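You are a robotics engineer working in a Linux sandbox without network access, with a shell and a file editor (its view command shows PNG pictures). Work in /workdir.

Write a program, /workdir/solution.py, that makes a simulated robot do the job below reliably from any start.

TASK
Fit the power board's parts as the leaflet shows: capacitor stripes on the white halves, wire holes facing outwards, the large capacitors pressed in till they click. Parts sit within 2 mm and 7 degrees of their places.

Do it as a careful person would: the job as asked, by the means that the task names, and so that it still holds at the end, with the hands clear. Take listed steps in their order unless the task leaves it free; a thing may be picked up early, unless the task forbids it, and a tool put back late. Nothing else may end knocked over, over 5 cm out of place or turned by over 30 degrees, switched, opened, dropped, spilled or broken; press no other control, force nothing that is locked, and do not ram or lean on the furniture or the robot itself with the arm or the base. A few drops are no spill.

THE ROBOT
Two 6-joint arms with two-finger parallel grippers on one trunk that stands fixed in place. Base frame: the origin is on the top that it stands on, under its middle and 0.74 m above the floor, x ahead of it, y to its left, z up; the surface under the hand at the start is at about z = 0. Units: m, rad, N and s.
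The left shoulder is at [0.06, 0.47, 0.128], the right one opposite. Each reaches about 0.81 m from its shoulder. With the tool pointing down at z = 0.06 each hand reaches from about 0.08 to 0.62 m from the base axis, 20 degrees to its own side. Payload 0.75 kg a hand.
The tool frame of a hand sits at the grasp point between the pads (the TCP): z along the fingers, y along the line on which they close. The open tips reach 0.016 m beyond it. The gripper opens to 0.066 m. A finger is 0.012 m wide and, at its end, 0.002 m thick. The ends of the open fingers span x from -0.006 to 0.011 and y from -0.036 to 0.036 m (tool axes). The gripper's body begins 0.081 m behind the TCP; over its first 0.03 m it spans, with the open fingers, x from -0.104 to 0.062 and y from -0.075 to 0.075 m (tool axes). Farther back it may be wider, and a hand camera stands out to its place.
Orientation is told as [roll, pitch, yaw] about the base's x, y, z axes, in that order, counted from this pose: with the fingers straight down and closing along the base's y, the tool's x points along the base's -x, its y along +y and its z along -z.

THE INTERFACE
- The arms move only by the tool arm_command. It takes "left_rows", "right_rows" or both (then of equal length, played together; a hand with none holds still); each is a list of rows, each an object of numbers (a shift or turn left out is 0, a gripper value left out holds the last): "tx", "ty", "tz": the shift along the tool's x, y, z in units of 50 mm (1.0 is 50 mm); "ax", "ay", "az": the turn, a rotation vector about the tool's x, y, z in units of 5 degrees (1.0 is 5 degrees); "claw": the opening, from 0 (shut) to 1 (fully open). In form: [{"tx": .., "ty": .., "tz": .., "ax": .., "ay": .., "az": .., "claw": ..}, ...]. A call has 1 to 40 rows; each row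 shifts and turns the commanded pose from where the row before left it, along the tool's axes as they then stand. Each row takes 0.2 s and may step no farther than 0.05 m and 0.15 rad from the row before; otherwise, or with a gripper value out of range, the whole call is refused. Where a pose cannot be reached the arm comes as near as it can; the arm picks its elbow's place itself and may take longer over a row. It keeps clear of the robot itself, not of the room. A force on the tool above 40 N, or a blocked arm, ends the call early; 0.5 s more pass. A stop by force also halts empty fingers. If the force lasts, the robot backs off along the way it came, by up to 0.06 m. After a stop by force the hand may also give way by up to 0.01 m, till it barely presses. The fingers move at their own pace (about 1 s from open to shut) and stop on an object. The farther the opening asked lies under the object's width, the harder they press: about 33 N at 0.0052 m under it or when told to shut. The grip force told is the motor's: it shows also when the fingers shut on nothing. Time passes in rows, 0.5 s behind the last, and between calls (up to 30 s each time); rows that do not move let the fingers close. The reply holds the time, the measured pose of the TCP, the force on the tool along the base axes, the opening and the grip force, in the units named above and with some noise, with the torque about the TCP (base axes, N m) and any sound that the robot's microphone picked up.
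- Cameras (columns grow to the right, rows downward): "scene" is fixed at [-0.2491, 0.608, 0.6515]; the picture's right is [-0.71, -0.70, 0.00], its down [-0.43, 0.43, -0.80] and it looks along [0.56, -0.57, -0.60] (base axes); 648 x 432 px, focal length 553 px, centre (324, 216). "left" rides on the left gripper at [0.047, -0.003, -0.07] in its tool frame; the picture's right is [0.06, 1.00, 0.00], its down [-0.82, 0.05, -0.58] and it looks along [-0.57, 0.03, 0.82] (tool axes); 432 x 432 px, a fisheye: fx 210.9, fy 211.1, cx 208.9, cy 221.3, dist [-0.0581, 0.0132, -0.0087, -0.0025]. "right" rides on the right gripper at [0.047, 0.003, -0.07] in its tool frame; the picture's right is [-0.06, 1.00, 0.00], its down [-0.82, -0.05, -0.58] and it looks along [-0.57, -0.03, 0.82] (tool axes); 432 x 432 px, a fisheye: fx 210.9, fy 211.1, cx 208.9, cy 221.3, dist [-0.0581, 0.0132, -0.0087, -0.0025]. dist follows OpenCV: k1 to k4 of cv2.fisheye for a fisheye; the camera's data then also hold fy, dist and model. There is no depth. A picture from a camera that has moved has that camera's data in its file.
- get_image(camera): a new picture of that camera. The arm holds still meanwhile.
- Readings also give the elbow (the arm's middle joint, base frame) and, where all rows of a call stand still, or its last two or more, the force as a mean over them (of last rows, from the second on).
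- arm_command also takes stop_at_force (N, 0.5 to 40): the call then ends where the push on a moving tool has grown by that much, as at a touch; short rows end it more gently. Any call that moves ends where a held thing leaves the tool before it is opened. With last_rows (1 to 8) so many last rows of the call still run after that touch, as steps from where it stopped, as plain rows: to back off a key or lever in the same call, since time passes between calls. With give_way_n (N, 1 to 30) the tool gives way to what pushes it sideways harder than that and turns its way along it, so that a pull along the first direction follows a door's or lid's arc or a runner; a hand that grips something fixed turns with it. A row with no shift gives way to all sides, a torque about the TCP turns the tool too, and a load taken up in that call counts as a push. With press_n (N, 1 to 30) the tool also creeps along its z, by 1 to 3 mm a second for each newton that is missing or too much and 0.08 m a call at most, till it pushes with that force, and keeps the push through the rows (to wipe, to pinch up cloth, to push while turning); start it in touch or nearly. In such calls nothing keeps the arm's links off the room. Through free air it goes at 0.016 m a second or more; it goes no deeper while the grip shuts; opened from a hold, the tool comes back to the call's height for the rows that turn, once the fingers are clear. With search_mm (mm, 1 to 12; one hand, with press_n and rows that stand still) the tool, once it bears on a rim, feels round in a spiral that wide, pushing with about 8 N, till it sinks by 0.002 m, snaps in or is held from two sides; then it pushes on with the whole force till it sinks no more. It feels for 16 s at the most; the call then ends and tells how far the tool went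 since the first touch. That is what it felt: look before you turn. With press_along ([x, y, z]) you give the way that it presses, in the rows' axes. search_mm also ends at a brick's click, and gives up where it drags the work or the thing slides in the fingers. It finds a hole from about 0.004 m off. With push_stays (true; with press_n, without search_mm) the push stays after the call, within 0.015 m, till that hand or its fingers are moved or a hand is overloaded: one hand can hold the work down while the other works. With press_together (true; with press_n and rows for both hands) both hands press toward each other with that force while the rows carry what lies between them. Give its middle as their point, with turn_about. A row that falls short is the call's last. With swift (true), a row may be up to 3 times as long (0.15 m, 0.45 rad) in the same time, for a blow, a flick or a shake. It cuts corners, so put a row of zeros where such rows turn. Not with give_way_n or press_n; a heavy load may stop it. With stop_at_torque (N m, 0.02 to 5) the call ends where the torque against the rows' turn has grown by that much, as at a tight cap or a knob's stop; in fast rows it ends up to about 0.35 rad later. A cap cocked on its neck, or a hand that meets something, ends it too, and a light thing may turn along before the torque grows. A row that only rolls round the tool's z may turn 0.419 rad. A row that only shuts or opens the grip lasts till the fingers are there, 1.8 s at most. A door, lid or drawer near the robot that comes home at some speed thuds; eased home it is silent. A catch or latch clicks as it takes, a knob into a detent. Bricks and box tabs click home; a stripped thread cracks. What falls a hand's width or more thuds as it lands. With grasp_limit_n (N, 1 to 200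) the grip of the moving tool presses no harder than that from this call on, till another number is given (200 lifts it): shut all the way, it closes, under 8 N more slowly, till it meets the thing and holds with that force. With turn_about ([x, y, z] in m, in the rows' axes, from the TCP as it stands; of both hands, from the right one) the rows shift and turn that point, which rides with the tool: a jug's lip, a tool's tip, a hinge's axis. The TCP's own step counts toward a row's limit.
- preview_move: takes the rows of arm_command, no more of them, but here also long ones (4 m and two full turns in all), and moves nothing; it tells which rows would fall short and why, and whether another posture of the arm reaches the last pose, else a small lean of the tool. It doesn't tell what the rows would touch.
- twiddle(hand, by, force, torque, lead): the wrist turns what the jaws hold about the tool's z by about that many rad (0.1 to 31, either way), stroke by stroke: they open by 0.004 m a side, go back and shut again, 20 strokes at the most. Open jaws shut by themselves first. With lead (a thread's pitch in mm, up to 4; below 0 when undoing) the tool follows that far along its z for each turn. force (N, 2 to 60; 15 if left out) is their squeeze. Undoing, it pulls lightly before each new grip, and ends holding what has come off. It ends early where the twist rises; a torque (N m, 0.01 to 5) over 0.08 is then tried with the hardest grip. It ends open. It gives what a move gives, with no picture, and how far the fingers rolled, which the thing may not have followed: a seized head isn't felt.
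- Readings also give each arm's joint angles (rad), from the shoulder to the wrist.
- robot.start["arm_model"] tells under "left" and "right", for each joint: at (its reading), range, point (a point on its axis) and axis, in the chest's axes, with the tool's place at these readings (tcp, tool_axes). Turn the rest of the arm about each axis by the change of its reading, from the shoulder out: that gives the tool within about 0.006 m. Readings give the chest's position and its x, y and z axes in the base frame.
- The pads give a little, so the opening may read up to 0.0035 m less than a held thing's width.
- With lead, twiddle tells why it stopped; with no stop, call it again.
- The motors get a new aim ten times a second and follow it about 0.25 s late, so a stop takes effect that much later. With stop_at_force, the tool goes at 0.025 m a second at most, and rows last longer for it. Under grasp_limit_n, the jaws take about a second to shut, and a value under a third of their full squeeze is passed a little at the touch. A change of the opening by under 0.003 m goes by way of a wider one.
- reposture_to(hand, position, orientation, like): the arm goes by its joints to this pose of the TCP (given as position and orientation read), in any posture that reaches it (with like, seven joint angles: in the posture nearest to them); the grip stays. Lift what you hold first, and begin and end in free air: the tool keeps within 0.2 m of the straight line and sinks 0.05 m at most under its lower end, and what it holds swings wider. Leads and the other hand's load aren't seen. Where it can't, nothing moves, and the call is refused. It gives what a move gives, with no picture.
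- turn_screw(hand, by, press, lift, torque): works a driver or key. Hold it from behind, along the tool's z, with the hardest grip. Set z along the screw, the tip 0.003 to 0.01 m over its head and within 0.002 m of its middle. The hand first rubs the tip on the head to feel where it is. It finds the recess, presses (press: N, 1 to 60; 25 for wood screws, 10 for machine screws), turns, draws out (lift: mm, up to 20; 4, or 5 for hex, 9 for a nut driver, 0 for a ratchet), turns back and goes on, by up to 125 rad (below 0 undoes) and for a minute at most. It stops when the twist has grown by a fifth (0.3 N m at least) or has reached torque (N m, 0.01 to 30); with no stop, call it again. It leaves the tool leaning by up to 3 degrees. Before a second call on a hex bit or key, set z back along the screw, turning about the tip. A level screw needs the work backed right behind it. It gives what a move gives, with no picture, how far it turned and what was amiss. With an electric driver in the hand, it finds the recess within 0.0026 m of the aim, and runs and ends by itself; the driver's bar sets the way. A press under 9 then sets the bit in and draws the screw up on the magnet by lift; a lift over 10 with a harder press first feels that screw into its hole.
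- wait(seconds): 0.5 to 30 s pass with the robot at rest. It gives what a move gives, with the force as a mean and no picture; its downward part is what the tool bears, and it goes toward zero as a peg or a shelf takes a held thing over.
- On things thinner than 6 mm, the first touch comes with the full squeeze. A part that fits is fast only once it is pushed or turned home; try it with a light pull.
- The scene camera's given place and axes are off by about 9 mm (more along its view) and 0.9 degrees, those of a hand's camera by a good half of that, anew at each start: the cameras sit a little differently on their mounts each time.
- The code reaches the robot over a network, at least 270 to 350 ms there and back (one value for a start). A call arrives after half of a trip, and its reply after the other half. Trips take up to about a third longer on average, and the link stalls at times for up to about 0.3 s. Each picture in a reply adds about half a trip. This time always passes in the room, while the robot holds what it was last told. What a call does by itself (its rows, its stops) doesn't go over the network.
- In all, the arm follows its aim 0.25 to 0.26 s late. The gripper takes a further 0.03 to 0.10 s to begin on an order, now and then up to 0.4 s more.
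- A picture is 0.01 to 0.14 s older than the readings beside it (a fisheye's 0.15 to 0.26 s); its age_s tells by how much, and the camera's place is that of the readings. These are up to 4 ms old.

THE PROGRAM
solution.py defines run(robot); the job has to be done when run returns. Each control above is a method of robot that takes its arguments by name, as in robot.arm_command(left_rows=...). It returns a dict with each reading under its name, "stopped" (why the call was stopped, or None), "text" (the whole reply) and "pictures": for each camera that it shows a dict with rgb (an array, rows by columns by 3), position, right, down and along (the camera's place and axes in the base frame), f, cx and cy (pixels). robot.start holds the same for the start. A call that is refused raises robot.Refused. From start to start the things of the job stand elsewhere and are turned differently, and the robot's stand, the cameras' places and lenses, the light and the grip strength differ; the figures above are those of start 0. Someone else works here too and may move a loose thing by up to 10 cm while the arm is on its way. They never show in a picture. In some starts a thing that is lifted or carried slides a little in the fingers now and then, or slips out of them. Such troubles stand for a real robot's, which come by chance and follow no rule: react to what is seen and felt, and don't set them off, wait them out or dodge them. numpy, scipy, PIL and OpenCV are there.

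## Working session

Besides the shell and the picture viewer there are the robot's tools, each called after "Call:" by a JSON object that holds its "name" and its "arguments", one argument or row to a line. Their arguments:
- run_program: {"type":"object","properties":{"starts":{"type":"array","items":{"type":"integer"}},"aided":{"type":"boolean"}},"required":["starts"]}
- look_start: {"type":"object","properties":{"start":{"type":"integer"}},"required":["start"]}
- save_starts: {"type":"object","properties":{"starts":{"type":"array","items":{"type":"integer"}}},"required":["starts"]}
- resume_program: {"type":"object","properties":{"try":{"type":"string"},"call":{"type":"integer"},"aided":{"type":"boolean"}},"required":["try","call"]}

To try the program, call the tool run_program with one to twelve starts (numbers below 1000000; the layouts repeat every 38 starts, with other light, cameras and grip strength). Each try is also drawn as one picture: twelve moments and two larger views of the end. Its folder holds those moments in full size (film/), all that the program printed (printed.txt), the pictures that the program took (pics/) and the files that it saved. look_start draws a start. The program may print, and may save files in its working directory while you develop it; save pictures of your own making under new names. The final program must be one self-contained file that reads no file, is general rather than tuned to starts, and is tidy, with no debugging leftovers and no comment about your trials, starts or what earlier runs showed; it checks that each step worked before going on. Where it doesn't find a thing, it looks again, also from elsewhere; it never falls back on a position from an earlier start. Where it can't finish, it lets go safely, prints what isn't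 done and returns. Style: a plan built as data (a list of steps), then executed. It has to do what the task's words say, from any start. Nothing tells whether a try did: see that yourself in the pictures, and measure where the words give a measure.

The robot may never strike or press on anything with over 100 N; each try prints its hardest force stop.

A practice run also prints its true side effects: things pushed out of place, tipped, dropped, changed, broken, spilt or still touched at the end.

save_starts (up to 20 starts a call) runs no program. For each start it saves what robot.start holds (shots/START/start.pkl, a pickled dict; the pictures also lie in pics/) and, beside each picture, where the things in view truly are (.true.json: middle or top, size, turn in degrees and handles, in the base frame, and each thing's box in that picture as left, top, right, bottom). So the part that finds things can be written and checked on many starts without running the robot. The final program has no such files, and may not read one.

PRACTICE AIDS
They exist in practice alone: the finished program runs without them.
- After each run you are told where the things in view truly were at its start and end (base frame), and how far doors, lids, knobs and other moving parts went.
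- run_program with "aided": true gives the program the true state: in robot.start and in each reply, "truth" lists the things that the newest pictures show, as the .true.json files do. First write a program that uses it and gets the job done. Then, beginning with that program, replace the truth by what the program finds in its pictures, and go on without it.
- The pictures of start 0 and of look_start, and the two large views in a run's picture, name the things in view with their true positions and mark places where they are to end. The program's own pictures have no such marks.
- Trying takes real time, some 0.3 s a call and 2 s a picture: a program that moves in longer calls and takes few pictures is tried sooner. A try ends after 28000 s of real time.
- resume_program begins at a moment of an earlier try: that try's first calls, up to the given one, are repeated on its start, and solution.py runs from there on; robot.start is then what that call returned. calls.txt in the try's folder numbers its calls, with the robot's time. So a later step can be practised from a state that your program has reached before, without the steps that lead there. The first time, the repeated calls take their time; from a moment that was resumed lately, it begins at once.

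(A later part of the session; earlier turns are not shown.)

```bash
cd /workdir; cat src/70_handling.py src/72_blocks.py
```

```text
# ---------------------------------------------------------------- handling a part

ROLLS = np.array([-135, -45, 45, 135]) * DEG
ROLLING_HAND = column(118, (-145, -84)) + column(84, (-225, -62)) + prism(
    rectangle((-45, 45), (-45, 45), -64), rectangle((-30, 30), (-30, 30), 20))
FINGERTIPS = shift(x=0.005, z=0.016)
POKES = LOOKS + [(tilt, leaning(tilt * DEG, azimuth * DEG) @ pointing((azimuth + roll) * DEG))
                 for tilt in (50, 56) for azimuth in range(0, 360, 10) for roll in (165, 180, 195)]
SHADED = 2.5
SHOVE = 0.035


def meeting_options():
    """Costs, places and turns for two hands that meet, the best first."""
    options = [((swing / 50) ** 2 + (lean / 40) ** 2 + (tip / 25) ** 2 + ((z - 0.1) / 0.07) ** 2 + 8 * dx,
                np.array([dx, 0, z]), rz(swing * DEG) @ ry(lean * DEG) @ rx(tip * DEG))
               for swing in (0, 20, -20, 40, -40, 60, -60) for lean in (0, 22, -22, 45, -45, 90, -90, 180)
               for tip in (0, 15, -15) for z in (0.1, 0.135, 0.18, 0.25) for dx in (0, 0.04, 0.12)]
    return sorted(options, key=lambda option: option[0])


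MEETINGS = meeting_options()


def same_spin(seen, before):
    """A round part's pose, turned about its own axis to lie as near as it can to an earlier one."""
    R = seen[:3, :3].T @ before[:3, :3]
    return seen @ pose(rz(np.arctan2(R[1, 0] - R[0, 1], R[0, 0] + R[1, 1])))


class Hands(Bench):
    """Picks parts up, looks at them in the hand and passes them on."""

    def __init__(self, robot):
        super().__init__(robot)
        self.tried, self.poked = [], []

    @staticmethod
    def where(part):
        return part.holder.here() @ part.pose if part.holder else part.pose

    def spot(self, arm, part):
        """The pose of a part right before the fingers, as this arm's camera sees it."""
        kind, before = part.kind, self.where(part)
        centre, reach = moved(before, kind.middle), 0.01 if part.holder else 0.007
        glimpse = Glimpse(self.look(arm), centre, kind.radius + 0.02, 0.1 * MM, blockers=self.solids(None, part), lenience=2)
        doubt = [0.05] * 3 + [0.004] * 3 if part.holder else [0.03, 0.03, 0.1, 0.004, 0.004, 0.0012]
        fits = Fits(kind, [glimpse], before[:3, :3], centre, doubt).shake(8, 0.05, 0.002)
        fits.scan(disc(reach, 0.001) @ glimpse.axes.T, 8).draw(3, 2).shake(4, 0.04, 0.001).draw(2, 1.5, 1.2, 1).rank(1, 1)
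        if fits.share[0] < 0.25 or np.linalg.norm(fits.centre[0] - centre) > reach + 0.002 * bool(part.holder):
            raise Trouble(f"the {kind.name} does not show where it was")
        return same_spin(fits.pose(), before) if kind.round else fits.pose()

    def close_on(self, hold, part, grasp):
        """Brings a hand's fingers round a part, guided by its camera, and shuts them."""
        arm = hold.arm
        self.travel(arm, arm.reach(self.where(part) @ grasp @ STAND_OFF), hold.opening, rest=2)
        seen = self.spot(arm, part)
        tool = seen @ grasp
        arm.move([tool @ shift(z=-0.028), tool @ shift(z=-0.004)], rest=1, stop_at_force=30)
        arm.move([tool], rest=1)
        if arm.settle(tool, within(2.5, 1.3, 1)) > 4:
            raise Trouble(f"the fingers did not get round the {part.kind.name}")
        arm.grip(0.0)
        if not -0.0045 < arm.opening - hold.grasp.width < 0.002:
            self.let_go(arm, hold.opening)
            raise Trouble(f"the fingers missed the {part.kind.name}")
        part.pose, part.holder, part.width, part.measured = inverse(arm.here()) @ seen, arm, arm.opening, False
        part.pose = shift(y=-part.centre[1]) @ part.pose

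    @staticmethod
    def let_go(arm, opening):
        """Opens the fingers and draws them back."""
        arm.grip(opening)
        arm.move([arm.here() @ STAND_OFF], step=0.02, rest=1)

    def release(self, part):
        """Leaves a held part where it is."""
        arm = part.holder
        arm.bear(0)
        part.pose, part.holder = self.where(part), None
        self.let_go(arm, part.width + 0.008)

    def seize(self, hold, part, spin):
        """Grasps a loose part, and notes that this way has been tried."""
        grasp = spin @ hold.grasp.pose
        self.tried.append(part.pose @ grasp)
        self.close_on(hold, part, grasp)

    def pick(self, hold, part, spin):
        self.seize(hold, part, spin)
        hold.arm.move([LIFTED @ hold.arm.here()])

    def slide(self, part, view):
        """How far a part has slid in the fingers, across the sight of its hand's camera."""
        glimpse = Glimpse(view, part.centre, part.kind.radius + 0.014, MM, part.holder.here(), lenience=SHADED)
        steps = np.arange(-8, 8.1, 0.25)[:, None] * MM * unit(np.cross(glimpse.axes[:, 2], AXES[1]))
        fits = Fits(part.kind, [glimpse], [part.pose[:3, :3]] * len(steps), part.centre + steps, 1.0).rank(1.2, 1)
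        return np.linalg.norm(fits.centre[0] - part.centre) if fits.share[0] > 0.1 else np.inf

    def meeting(self, giver, relative, fit):
        """Postures for both arms in which the taker's tool has this pose in the giver's, and which fit accepts."""
        taker, a, b = self.other(giver), UP, relative[:3, 2]
        across = unit(a - b)
        down = unit(a + b + 1e-3 * np.cross(across, AXES[0] + AXES[1] / 3))
        own = np.stack([np.cross(across, down), across, down], 1)
        ideal = np.diag([-giver.sign, giver.sign, -1.0]) @ own.T
        ground = np.array([max(self.board[0, 3] - 0.125, 0.1), 0, 0])
        scenery, best = self.scenery(), (np.inf, None)
        for cost, place, turned in MEETINGS:
            if cost >= best[0]:
                break
            tool = pose(turned @ ideal, ground + place)
            mine = giver.joints(tool)
            theirs = None if mine is None else taker.reach(tool @ relative)
            if theirs is not None:
                cost += strain(theirs) + fit(mine, theirs, scenery)
                best = min(best, (cost, (mine, theirs)), key=lambda option: option[0])
        if not np.isfinite(best[0]):
            raise Trouble("the hands find no place to meet")
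        return best[1]

    def inspect(self, part):
        """Measures how a part sits in the fingers, from the other camera's views of it as the wrist rolls."""
        giver, kind = part.holder, part.kind
        taker = self.other(giver)
        R = ry((140, 115, 150)[part.troubles % 3] * DEG)
        relative = pose(R, UP * part.centre[2] - R @ (SIGHT * 0.12 + taker.mount[:3, 3]))

        def fit(mine, theirs, scenery):
            if np.any(mine[:5] < EASY_LOW[:5]) or np.any(mine[:5] > EASY_HIGH[:5]):
                return np.inf
            rolling = ROLLING_HAND + part.solids()
            room = min(clearance(giver, mine, rolling, scenery), clearance(taker, theirs, hand(FULL_OPENING), scenery))
            return strain(np.r_[mine[:5], 0]) if room > 0.012 else np.inf

        mine, theirs = self.meeting(giver, relative, fit)
        rolls = (ROLLS + (0, 25, -25)[part.troubles % 3] * DEG)[::1 if giver.at[5] < 0 else -1]
        self.travel(giver, np.r_[mine[:5], rolls[0]], rest=2)
        self.travel(taker, theirs, FULL_OPENING, rest=2)
        glimpses = [Glimpse(self.look(giver), part.centre, kind.radius + 0.02, 0.15 * MM, giver.here(), lenience=2)]
        for roll in rolls:
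            if roll != rolls[0]:
                giver.follow(giver.joint_line(giver.at, np.r_[giver.at[:5], roll]), rest=2)
            glimpses.append(Glimpse(self.look(taker), part.centre, kind.radius + 0.022, 0.15 * MM, giver.here(), True, lenience=2))
        fits = fit_held(kind, glimpses, part.pose)
        if fits.share[0] < 0.2:
            raise Trouble(f"the {kind.name} does not show in the fingers")
        part.pose, part.measured = fits.pose(), True

    def hand_over(self, hold, part, spin):
        giver, taker, grasp = part.holder, hold.arm, spin @ hold.grasp.pose
        relative = part.pose @ grasp

        def fit(mine, theirs, scenery):
            tool = giver.tool(mine)
            back, away = taker.reach(tool @ relative @ STAND_OFF), giver.reach(tool @ STAND_OFF)
            if back is None or away is None or giver.reach(tool) is None:
                return np.inf
            carried = self.carried(giver), hand(hold.opening)
            room = min(clearance(giver, mine, carried[0], scenery), clearance(taker, theirs, carried[1], scenery),
                       clearance(giver, away, carried[0], scenery), clearance(taker, back, carried[1], scenery))
            return strain(mine) if room > 0.012 else np.inf

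        self.travel(giver, self.meeting(giver, relative, fit)[0], rest=1)
        if self.slide(part, self.look(giver)) > 0.002:
            self.inspect(part)
            return
        self.close_on(hold, part, grasp)
        part.passes += 1
        self.let_go(giver, giver.opening + 0.01)

    def put_down(self, part):
        """Lays a held part on a free place of the table."""
        arm, options = part.holder, []
        load, things = self.carried(arm, part.width + 0.008), self.scenery()[1:] + arm.base
        for x, y in itertools.product(np.arange(0.1, 0.45, 0.05), np.arange(0.05, 0.45, 0.05) * SIDE[arm.side]):
            room = column(20, (0, 30)).at(shift(x, y)).gap(things)
            for tilt, R in LOOKS if room > 0.01 else ():
                depth, own = (-solids.at(pose(R)).bounds[0][:, 2].min() for solids in (load, part.solids()))
                options.append((tilt / 45 + (depth - own) / 0.003 - room / 0.02, pose(R, (x, y, depth + 0.0015))))
        for _, tool in sorted(options, key=lambda option: option[0]):
            postures = [arm.reach(M, part.width + 0.008) for M in (LIFTED @ tool, tool, tool @ STAND_OFF)]
            if all(q is not None and clearance(arm, q, load, things) > 0.008 for q in postures):
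                self.travel(arm, postures[0])
                arm.move([tool], rest=1, free=False)
                self.release(part)
                return
        raise Trouble(f"no free place for the {part.kind.name}")

    @staticmethod
    def poking(arms, points, obstacles, room=0.002):
        """An arm, and its tool's poses that bring the shut fingertips to these points, or None."""
        options = []
        for arm, (tilt, R) in itertools.product(arms, POKES):
            tools = [pose(R, point) @ inverse(FINGERTIPS) for point in points]
            postures = [arm.reach(M) for M in [LIFTED @ tools[0]] + tools]
            if all(q is not None for q in postures):
                cost = tilt / 15 + strain(postures[1]) + 0.1 * effort(arm.at, postures[0])
                options.append((cost, arm, tools, postures))
        for _, arm, tools, postures in sorted(options, key=lambda option: option[0]):
            if all(clearance(arm, q, hand(0.0), obstacles) > room for q in postures):
                return arm, tools
        return None

    def touch(self, arm, tool, depth):
        """Brings shut fingers to a pose above something, and lowers them by so much or till they meet it."""
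        self.travel(arm, arm.reach(LIFTED @ tool), 0.0)
        arm.move([tool], rest=1)
        arm.settle(tool, within(3, 1, 1.5))
        arm.sink(FINGERTIPS, (tool @ FINGERTIPS)[2, 3] - depth)

    def shove(self, part):
        """Pushes a part that can't be grasped where it lies to where it has more room."""
        scenery, solids = self.scenery(part), part.solids()
        things, shoulder = scenery[1:] + together(arm.base for arm in self.arms), self.nearest_arm(part.centre).shoulder

        def promise(way):
            radius = np.linalg.norm((part.centre + way * SHOVE - shoulder)[:2])
            room = min(solids.at(shift(*way * SHOVE + UP * 0.003)).gap(things), 0.02)
            return 40 * room - 12 * abs(radius - np.clip(radius, 0.2, 0.45))

        options = []
        for way in ROUND[::2, :, 0]:
            behind = ((part.centre - solids.corners) @ way).max() + 0.012
            start = (part.centre - way * behind) * [1, 1, 0] + UP * (max(part.foot, 0) + 0.005)
            if plan := self.poking(self.arms, [start, start + way * (SHOVE + 0.01)], scenery):
                repeats = sum(np.linalg.norm(start - point) < 0.012 for point in self.poked)
                merit = self.graspability(part, shift(*way * SHOVE) @ part.pose) + promise(way) - 2 * repeats
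                options.append((merit, start, way, *plan))
        if not options:
            raise Cramped(f"there is no way to get at the {part.kind.name}")
        _, start, way, arm, tools = max(options, key=lambda option: option[0])
        self.poked.append(start)
        self.travel(arm, arm.reach(LIFTED @ tools[0]), 0.0)
        arm.move(tools + [shift(*-way * 0.008) @ LIFTED @ tools[1]], step=0.006, stop_at_force=25)
        part.pose = shift(*way * SHOVE) @ part.pose

    def graspability(self, part, elsewhere):
        """How many ways there would be to grasp a part in another pose, on a log scale."""
        now, part.pose = part.pose, elsewhere
        holds = Route(self, part).starts()
        part.pose = now
        return np.log1p(len(holds))


# ---------------------------------------------------------------- parts that stick in a block

SWINGS = np.array([46, 38, 30, 22]) * DEG
STEADY = 0.05


def hold_down(angle):
    """The push (N) that keeps a block down while a part in it is tipped. The arm adds to it as the angle grows."""
    return np.interp(abs(angle), (15 * DEG, 40 * DEG), (22, 11))


def rocked(grasp, angle, rise):
    """The tool's pose in a part's upright frame, when it has tipped that part onto an edge under one finger."""
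    axis = np.cross(UP, grasp.pose[:3, 1])
    return shift(z=rise + grasp.width / 2 * abs(np.sin(angle))) @ pose(turn(axis * angle)) @ grasp.pose


def straightened(M, width):
    """The pose of a part of this width that leans on an edge, once it is set upright."""
    axis = np.cross(M[:3, 2], UP)
    lean = np.linalg.norm(axis)
    return pose(turn(unit(axis) * np.arcsin(min(lean, 1))) @ M[:3, :3], M[:3, 3] - UP * lean * width / 2)


def brink(block, frame, grasp, angle):
    """The side of a block towards which a part in it is tipped by an angle, and how far that side is."""
    normals, way = block.normals[0, :4], frame[:3, :3] @ grasp.pose[:3, 1] * np.sign(angle)
    distances = np.maximum(block.offsets[0, :4] - normals @ frame[:3, 3], MM) / np.maximum(normals @ way, 1e-6)
    return distances.argmin(), distances.min()


def rim(block, side):
    """Points on a block, in a row a little within one of its sides."""
    a, b = block.corners[0, [side, side - 1 if side else 3]] - block.normals[0, side] * 0.012 + UP * BLOCK_TOP
    length = np.linalg.norm(b - a)
    return [a + (b - a) * along / length for along in np.linspace(0.015, length - 0.015, int(length / 0.02))]


class Puller(Hands):
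    """Gets parts out of a block that would come up with them."""

    def __init__(self, robot):
        super().__init__(robot)
        self.rockings = []

    def rocked_ways(self, part):
        """The directions in which a part was tipped before."""
        return [way for kind, point, way in self.rockings if kind is part.kind and np.linalg.norm(point - part.centre) < 0.05]

    def block_under(self, part):
        """The block in which a part may stand, or None."""
        blocks = (self.blocks[i:i + 1] for i in range(len(self.blocks.corners)))
        stands = abs(part.pose[2, 2]) > (0.55 if self.rocked_ways(part) else 0.88) and part.foot > 0.003
        return next((block for block in blocks if stands and block.gap(speck(part.centre)) < 0.02), None)

    @staticmethod
    def stroke(route, hold, block, side):
        """How hard it is to lever a part out to one side with a hold, and how far it can be tipped there."""
        kind, grasp, frame = route.part.kind, hold.grasp, straightened(route.rest, hold.grasp.width)
        support = brink(block, frame, grasp, side)[1]
        levers = grasp.width / 2 - side * moved(inverse(route.spin), kind.pins) @ grasp.pose[:3, 1]
        load = levers.sum() / (kind.shoulder - moved(grasp.pose, PAD)[2] + 0.007 + 0.6 * grasp.width)
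        cost = 2 * load * (1 + load) + (2.5 - support / STEADY) * (support < STEADY)
        for angle in SWINGS:
            postures = [hold.arm.reach(frame @ rocked(grasp, side * angle * share, 0.003)) for share in (0, 0.5, 1)]
            if all(q is not None for q in postures) and abs(np.diff(postures, axis=0)).max() < 1:
                if min(clearance(hold.arm, q, hand(grasp.width), route.fixed + route.others) for q in postures[1:]) > 0.001:
                    return cost + 4 * (SWINGS[0] - angle), side * angle
        return cost + 5, 0.0

    def rocking_hold(self, route, block):
        """The best deep hold for levering a part out, and the angles to which it tips the part in turn."""
        kind, options, before = route.part.kind, [], self.rocked_ways(route.part)
        deepest = max(kind.shoulder - 0.02, 0.0095)
        for arm, grip, lean, flip in itertools.product(self.arms, kind.grips(), (0, 15, -15, 30, -30), (1, -1)):
            holds = (route.picking(arm, make_grasp(kind, *grip, lean, flip, deepest + up, 0.0)) for up in (0, 0.002, 0.004))
            if hold := next(filter(None, holds), None):
                (easier, first), (harder, second) = sorted(self.stroke(route, hold, block, side) for side in (1, -1))
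                way = route.rest[:3, :3] @ hold.grasp.pose[:3, 1]
                cost = 0.6 * hold.cost + easier + 0.3 * harder + 2.5 * sum((way @ other) ** 2 for other in before)
                options.append((cost, hold, [first, second]))
        if not options:
            raise Cramped(f"there is no room to grasp the {kind.name} in its block")
        options.sort(key=lambda option: option[0])
        for _, hold, angles in options[:8]:
            frame = straightened(route.rest, hold.grasp.width)
            if brink(block, frame, hold.grasp, angles[0])[1] > STEADY or self.steadying(hold, block, frame, angles[0]):
                return hold, angles
        return options[0][1:]

    def steadying(self, hold, block, frame, angle):
        """The free hand's poses for holding a block down if it would tip along with a part, the best first."""
        arm, (side, support) = hold.arm, brink(block, frame, hold.grasp, angle)
        if support > STEADY:
            return []
        tools = [shift(z=up) @ frame @ rocked(hold.grasp, angle * share, 0.003) for share in (0, 0.5, 1) for up in (0, 0.02)]
        postures = [q for q in map(arm.joints, tools) if q is not None] + [arm.at] * bool(self.held(arm))
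        swept = together(together(arm.bodies(q, hand(hold.grasp.width))) for q in postures)
        obstacles = TABLE + POST + HOLDER.at(self.board) + self.foreign + self.solids() + swept
        plans = (self.poking([self.other(arm)], [point], obstacles, 0.007) for point in rim(block, (side + 2) % 4))
        return sorted((tool for _, (tool,) in filter(None, plans)),
                      key=lambda tool: tilt_of(tool) - 3 * np.linalg.norm(tool[:3, 3] - frame[:3, 3]))

    @contextmanager
    def pressing(self, arm, tools):
        """Has an arm press on a block for a while, in the first of these poses if there is any."""
        if not tools:
            yield
            return
        self.touch(arm, shift(z=0.009) @ tools[0], 0.012)
        try:
            arm.bear(20, FINGERTIPS)
            yield
        finally:
            arm.bear(0)
            arm.move([LIFTED @ tools[0]], free=False)

    @staticmethod
    def tip(part, grasp, frame, goal):
        """Tips a part in small steps, pushing its block down and following as it rises. Tells whether it went along."""
        def state():
            now = inverse(frame) @ arm.here() @ inverse(grasp.pose)
            lean = grasp.pose[:3, 1] @ now[:3, 2]
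            return np.arcsin(lean), np.clip(now[2, 3] - grasp.width / 2 * abs(lean), 0, PIN_DEPTH)

        arm = part.holder
        start = state()[0]
        arm.bear(hold_down(start))
        for angle in np.linspace(start, goal, 2 + int(abs(goal - start) / (8 * DEG)))[1:]:
            arm.move([frame @ rocked(grasp, angle, state()[1])], free=False, push=hold_down(angle))
            if angle * goal > 0 and arm.opening > part.width + 0.0035:
                return False
        return True

    def comes_free(self, part):
        """Lifts a part a little, and tells from two pictures whether its block stays down. If not, it is lowered again."""
        arm, patterns, sights = part.holder, [], []
        tool, plane = arm.here(), shift(*self.where(part)[:2, 3], BLOCK_TOP)
        for height in (0.008, 0.019):
            arm.move([shift(z=height) @ tool], step=0.004, free=False, rest=2)
            blockers = self.solids() + part.solids().at(arm.here())
            rgb, seen = self.look(arm).flat(plane, (80, 80), 1.0, blockers)
            patterns.append(tints(140 * rgb, np.full(3, 140.0)))
            sights.append(seen)
        pink = cv2.dilate(np.maximum(*(likeness(tint, "pink", 1.5) for tint in patterns)), np.ones((7, 7))) > 0.5
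        seen = sights[0] * sights[1]
        before, after = (np.stack([detail(tint[..., 0], seen), 3 * detail(tint[..., 1], seen)]) * pink for tint in patterns)
        if agreement(before, after) > 0.45 and arm.here()[2, 3] > tool[2, 3] + 0.01:
            return True
        arm.move([shift(z=0.001) @ tool], step=0.004, free=False)
        return False

    def pull_out(self, part, block):
        """Takes a part off a block. Pins that stick are levered out by tipping the part to one side or the other."""
        if part.pose[2, 2] < 0:
            part.pose = part.pose @ shift(z=part.kind.size[2]) @ pose(rx(np.pi))
        route, sunk = Route(self, part), part.foot < BLOCK_TOP - 0.002
        hold, angles = self.rocking_hold(route, block)
        arm, grasp, free = hold.arm, hold.grasp, False
        self.rockings.append((part.kind, part.centre, route.rest[:3, :3] @ grasp.pose[:3, 1]))
        self.seize(hold, part, route.spin)
        frame = straightened(arm.here() @ inverse(grasp.pose), grasp.width)
        try:
            free = not sunk and self.comes_free(part)
            for angle in filter(None, angles * 2):
                if not free:
                    with self.pressing(self.other(arm), self.steadying(hold, block, frame, angle)):
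                        free = self.tip(part, grasp, frame, angle) and self.comes_free(part)
            if not free:
                self.tip(part, grasp, frame, 0.0)
                free = self.comes_free(part)
        finally:
            if not free:
                self.release(part)
        if not free:
            raise Trouble(f"the {part.kind.name} sticks in its block")
        arm.move([shift(z=0.03) @ arm.here()])
        self.inspect(part)
```

```bash
cd /workdir; cat src/75_fitting.py src/80_job.py
```

```text
# ---------------------------------------------------------------- fitting a part to the board

PIN_TIPS = shift(z=-PIN_DEPTH)
ENTERED = 0.0028
CLICKING = "large capacitor"


@dataclass(eq=False)
class Place:
    """A place of the leaflet, the part that is in it, and whether that was seen to sit well."""
    name: str
    x: float
    y: float
    degrees: float
    part: Part = None
    clicked: bool = False
    done: bool = False

    def __str__(self):
        return f"the {self.name} at ({self.x}, {self.y}) mm of the board"

    def poses(self, board):
        """The poses in which a part is right here."""
        return [board @ place_pose(self.x, self.y, self.degrees + angle) for angle in KINDS[self.name].turns]


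class HoleSearch:
    """Where the holes may lie beside the aim, after the pins have missed them at some points."""

    STEP = 0.25 * MM
    GRID = np.stack(np.meshgrid(*[np.arange(-20, 21) * STEP] * 2), -1)

    def __init__(self):
        squared = (self.GRID ** 2).sum(-1)
        self.odds = np.exp(-squared / (2 * (0.7 * MM) ** 2)) + 0.04 * np.exp(-squared / (2 * (1.8 * MM) ** 2))

    def missed(self, point):
        self.odds *= 1 - 0.9 / (1 + (np.linalg.norm(self.GRID - point, axis=-1) / MM) ** 8)

    def best(self):
        return self.GRID.reshape(-1, 2)[cv2.GaussianBlur(self.odds, (0, 0), 0.9 * MM / self.STEP).argmax()]


class Fitter(Puller):
    """Puts held parts into the board and sees to it that they sit well."""

    def peck(self, part, aim):
        """Sets a part's pins down lightly on a point of the board. Tells where their tips end up."""
        arm, tips = part.holder, part.pose @ PIN_TIPS
        arm.move([shift(z=0.005) @ aim @ inverse(tips)], rest=1)
        arm.settle(aim, within(1.3, 0.45, 0.45), tips, loose=(1,), tries=6)
        arm.sink(tips, aim[2, 3] - PIN_DEPTH)
        for force, least in zip((9, 14) if part.kind.name == CLICKING else (3, 7), (-np.inf, 0.0012)):
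            if least < aim[2, 3] - (arm.here() @ tips)[2, 3] < ENTERED:
                arm.bear(force, tips)
        return (arm.here() @ tips)[:3, 3]

    def press(self, arm, tip, place):
        """Presses a part home: lightly, or ever harder till it clicks. A stop by force ends that."""
        with suppress(Trouble):
            for force in (10, 16, 21, 25) if place.name == CLICKING else (7,):
                if force < 12 or not arm.clicked:
                    arm.bear(force, tip)
        place.clicked |= arm.clicked

    def find_holes(self, part, goal):
        """Tries points round a held part's place till its pins go in. It gives up if the part has slid in the fingers."""
        arm, local, search = part.holder, inverse(self.board) @ goal, HoleSearch()
        self.travel(arm, arm.reach(LIFTED @ goal @ inverse(part.pose)), rest=2)
        for _ in range(1 + part.troubles):
            view = self.look(arm)
            self.track_board(view)
            goal = self.board @ local
            if self.slide(part, view) > 0.0011:
                return False
            for _ in range(3):
                tips = moved(inverse(goal), self.peck(part, goal @ shift(*search.best())))
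                if tips[2] < -ENTERED:
                    return True
                search.missed(tips[:2])
            arm.move([shift(z=0.014) @ goal @ inverse(part.pose)], rest=1)
        part.troubles += 1
        return False

    def insert(self, part, place, goal):
        """Presses a held part home and lets go. If its pins don't go in, it has to be measured again."""
        arm = part.holder
        arm.clicked = place.clicked = False
        if self.find_holes(part, goal):
            self.press(arm, part.pose, place)
            place.part, part.fitted = part, True
            self.release(part)
        else:
            part.measured = False
            arm.move([LIFTED @ goal @ inverse(part.pose)])

    def seating(self, place, views):
        """Where a fitted part is seen to be, in its place's frame, or None if it does not show there."""
        part, kind = place.part, place.part.kind
        goal = min(place.poses(self.board), key=lambda goal: apart(goal, part.pose)[1])
        centre, neighbours = moved(goal, kind.middle), self.solids(None, part)
        glimpses = [Glimpse(view, centre, kind.radius + 0.016, 0.3 * MM, blockers=neighbours, lenience=SHADED) for view in views]
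        fits = Fits(kind, glimpses, [goal[:3, :3]] * 4, centre + np.arange(4)[:, None] * 0.002 * UP, [0.08, 0.08, 0.05, 0.0015, 0.0015, 0.003])
        fits.vary(HALF_TURNS[:2]).shake(3, 0.06, 0.001)
        fits.bonus = 30.0 * (np.einsum("hij,ij->h", fits.R, goal[:3, :3]) > 2)
        fits.draw(3, 2, 1.5, 1.2, 1).rank(1, 1)
        if fits.share[0] < 0.25:
            return None
        return min((inverse(right) @ fits.pose() for right in place.poses(self.board)), key=lambda M: apart(M, np.eye(4))[1])

    def press_home(self, place, seen):
        """Presses on a fitted part's top with shut fingers."""
        part = place.part
        top = (place.poses(self.board)[0] @ shift(z=seen[2, 3] + part.kind.size[2]))[:3, 3]
        if plan := self.poking(self.arms, [top + UP * 0.003], self.scenery(part)):
            arm, (tool,) = plan
            arm.clicked = False
            self.touch(arm, tool, 0.006 + seen[2, 3])
            self.press(arm, FINGERTIPS, place)
            arm.move([LIFTED @ tool])

    def confirm(self, place, views=()):
        """Looks whether a part sits well. It is pressed if it stands high, and counts as loose again if it is astray."""
        views, point = list(views), moved(place.poses(self.board)[0], place.part.kind.middle)
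        for pressed in (False, True):
            for count in (2, 4):
                for _ in range(count - len(views)):
                    views += filter(None, [self.look_at(self.nearest_arm(point), point, 0.13, views)])
                seen = self.seating(place, views)
                if seen is not None and sits_well(seen, 1.35 if pressed else 1):
                    break
            if seen is not None and sits_well(seen, 1.35 if pressed else 1) and (pressed or place.clicked or place.name != CLICKING):
                place.done, place.part.pose = True, min(place.poses(self.board), key=lambda goal: apart(goal, place.part.pose)[1])
                return
            if pressed or seen is None or np.hypot(*seen[:2, 3]) > 0.003 or apart(seen, np.eye(4))[1] > 20 * DEG:
                break
            self.press_home(place, seen)
            views = []
        place.part.fitted, place.part, place.done = False, None, False
        self.board_in_doubt = True
        raise Trouble(f"{place} does not sit well")


def sits_well(seen, slack):
    distance, angle = apart(seen, np.eye(4))
    return distance < slack * 0.0014 and angle < slack * 5 * DEG


# ---------------------------------------------------------------- the job

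class Job(Fitter):
    """The steps of the plan, and what to do when one of them fails."""

    def __init__(self, robot):
        super().__init__(robot)
        self.places = [Place(*entry) for entry in LEAFLET]

    def take(self, part, goals=()):
        """Gets a loose part into a hand, or else moves it to where that can be done."""
        if block := self.block_under(part):
            return self.pull_out(part, block)
        route = Route(self, part, goals)
        holds = goals and route.find() or route.starts()
        return self.pick(holds[0], part, route.spin) if holds else self.shove(part)

    def make_room(self, part):
        """Looks at a part's nearest neighbour, and takes it away if it is really there."""
        gaps = {other: other.solids().gap(part.solids()) for other in self.parts if other.loose and other is not part}
        for other in sorted((other for other in gaps if gaps[other] < Solids.FAR), key=gaps.get):
            with suppress(Cramped):
                found = self.examine(other)
                return found and self.take(found)
        raise Trouble(f"there is no way to get at the {part.kind.name}")

    def advance(self, place):
        """Makes the next move that brings a part to a place."""
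        part, goals = self.held(*self.arms), place.poses(self.board)
        if part and (part.kind.name != place.name or part.troubles > 3):
            return self.put_down(part)
        if self.board_in_doubt:
            return self.find_board()
        if place.part:
            return self.confirm(place)
        if not part:
            part = self.locate(place.name, sum(other.name == place.name and not other.part for other in self.places))
            try:
                return self.take(part, goals)
            except Cramped:
                return self.make_room(part)
        route = Route(self, part, goals)
        holds = route.find()
        if not part.measured and (len(holds) < 2 or part.troubles):
            return self.inspect(part)
        if len(holds) > 1:
            return self.hand_over(holds[1], part, route.spin)
        if not holds:
            return self.put_down(part)
        return self.insert(part, place, route.placing(part.holder, holds[0].grasp)[1])

    def fit(self, place):
        for _ in range(16):
            if place.done:
                return
            self.advance(place)
        raise Trouble(f"no headway with {place}")

    def review(self):
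        """Looks over the whole board from several sides, and again at any part that does not seem to sit well."""
        views = []
        for x in (-0.06, 0.0, 0.06):
            point, pair = moved(self.board, (x, 0, 0.015)), []
            for _ in range(2):
                pair += filter(None, [self.look_at(self.nearest_arm(point), point, 0.16, pair)])
            views += pair
        self.track_board(views[-1])
        for place in self.places:
            if place.part:
                seen = self.seating(place, best_views(views, place.part.centre, 4))
                place.done = seen is not None and sits_well(seen, 1)

    def draw_back(self):
        """Frees both hands and takes them out of the way."""
        if part := self.held(*self.arms):
            self.put_down(part)
        for arm in self.arms:
            self.park(arm)

    def recover(self):
        """Gets the hands clear after a trouble, and looks for a part that has slipped out."""
        part, lost = self.held(*self.arms), False
        if part:
            part.troubles, part.measured = part.troubles + 1, False
            lost = part.holder.opening < part.width - 0.004
        if lost:
            part.pose, part.holder = self.where(part), None
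            part.pose = shift(z=-part.foot) @ part.pose
        for arm in sorted(self.arms, key=lambda arm: bool(self.held(arm))):
            if clearance(arm, arm.at, self.carried(arm), self.scenery() + self.body(self.other(arm))) < 0.012:
                with suppress(Trouble):
                    if self.held(arm):
                        arm.move([LIFTED @ arm.here()])
                    else:
                        self.let_go(arm, arm.opening + 0.006)
        for arm in self.arms:
            self.park(arm)
        if lost:
            self.search(part.kind.name, part.centre)

    def attempt(self, step):
        """Does a step, again and again if it fails. Tells whether it was done."""
        for _ in range(step.tries):
            try:
                step.action(*step.arguments)
                return True
            except (Trouble, self.robot.Refused) as trouble:
                print(f"{step.title}: {trouble}")
                with suppress(Trouble, self.robot.Refused):
                    self.recover()
        return False


@dataclass
class Step:
    """A step of the plan. Without one that is vital, those after it make no sense."""
    title: str
    action: Callable
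    arguments: tuple = ()
    tries: int = 3
    vital: bool = False


def make_plan(job):
    return [
        Step("find the board and calibrate the arms", job.calibrate, vital=True),
        Step("find the parts", job.survey, vital=True),
        *(Step(f"fit {place}", job.fit, (place,), tries=8) for place in job.places),
        Step("look over the board", job.review),
        *(Step(f"make sure of {place}", job.fit, (place,), tries=4) for place in job.places),
    ]


def run(robot):
    job = Job(robot)
    try:
        for step in make_plan(job):
            if not job.attempt(step) and step.vital:
                break
    finally:
        job.attempt(Step("draw the hands back", job.draw_back))
        undone = [str(place) for place in job.places if not place.done]
        print("Not done: " + "; ".join(undone) if undone else "All parts are fitted.")
```

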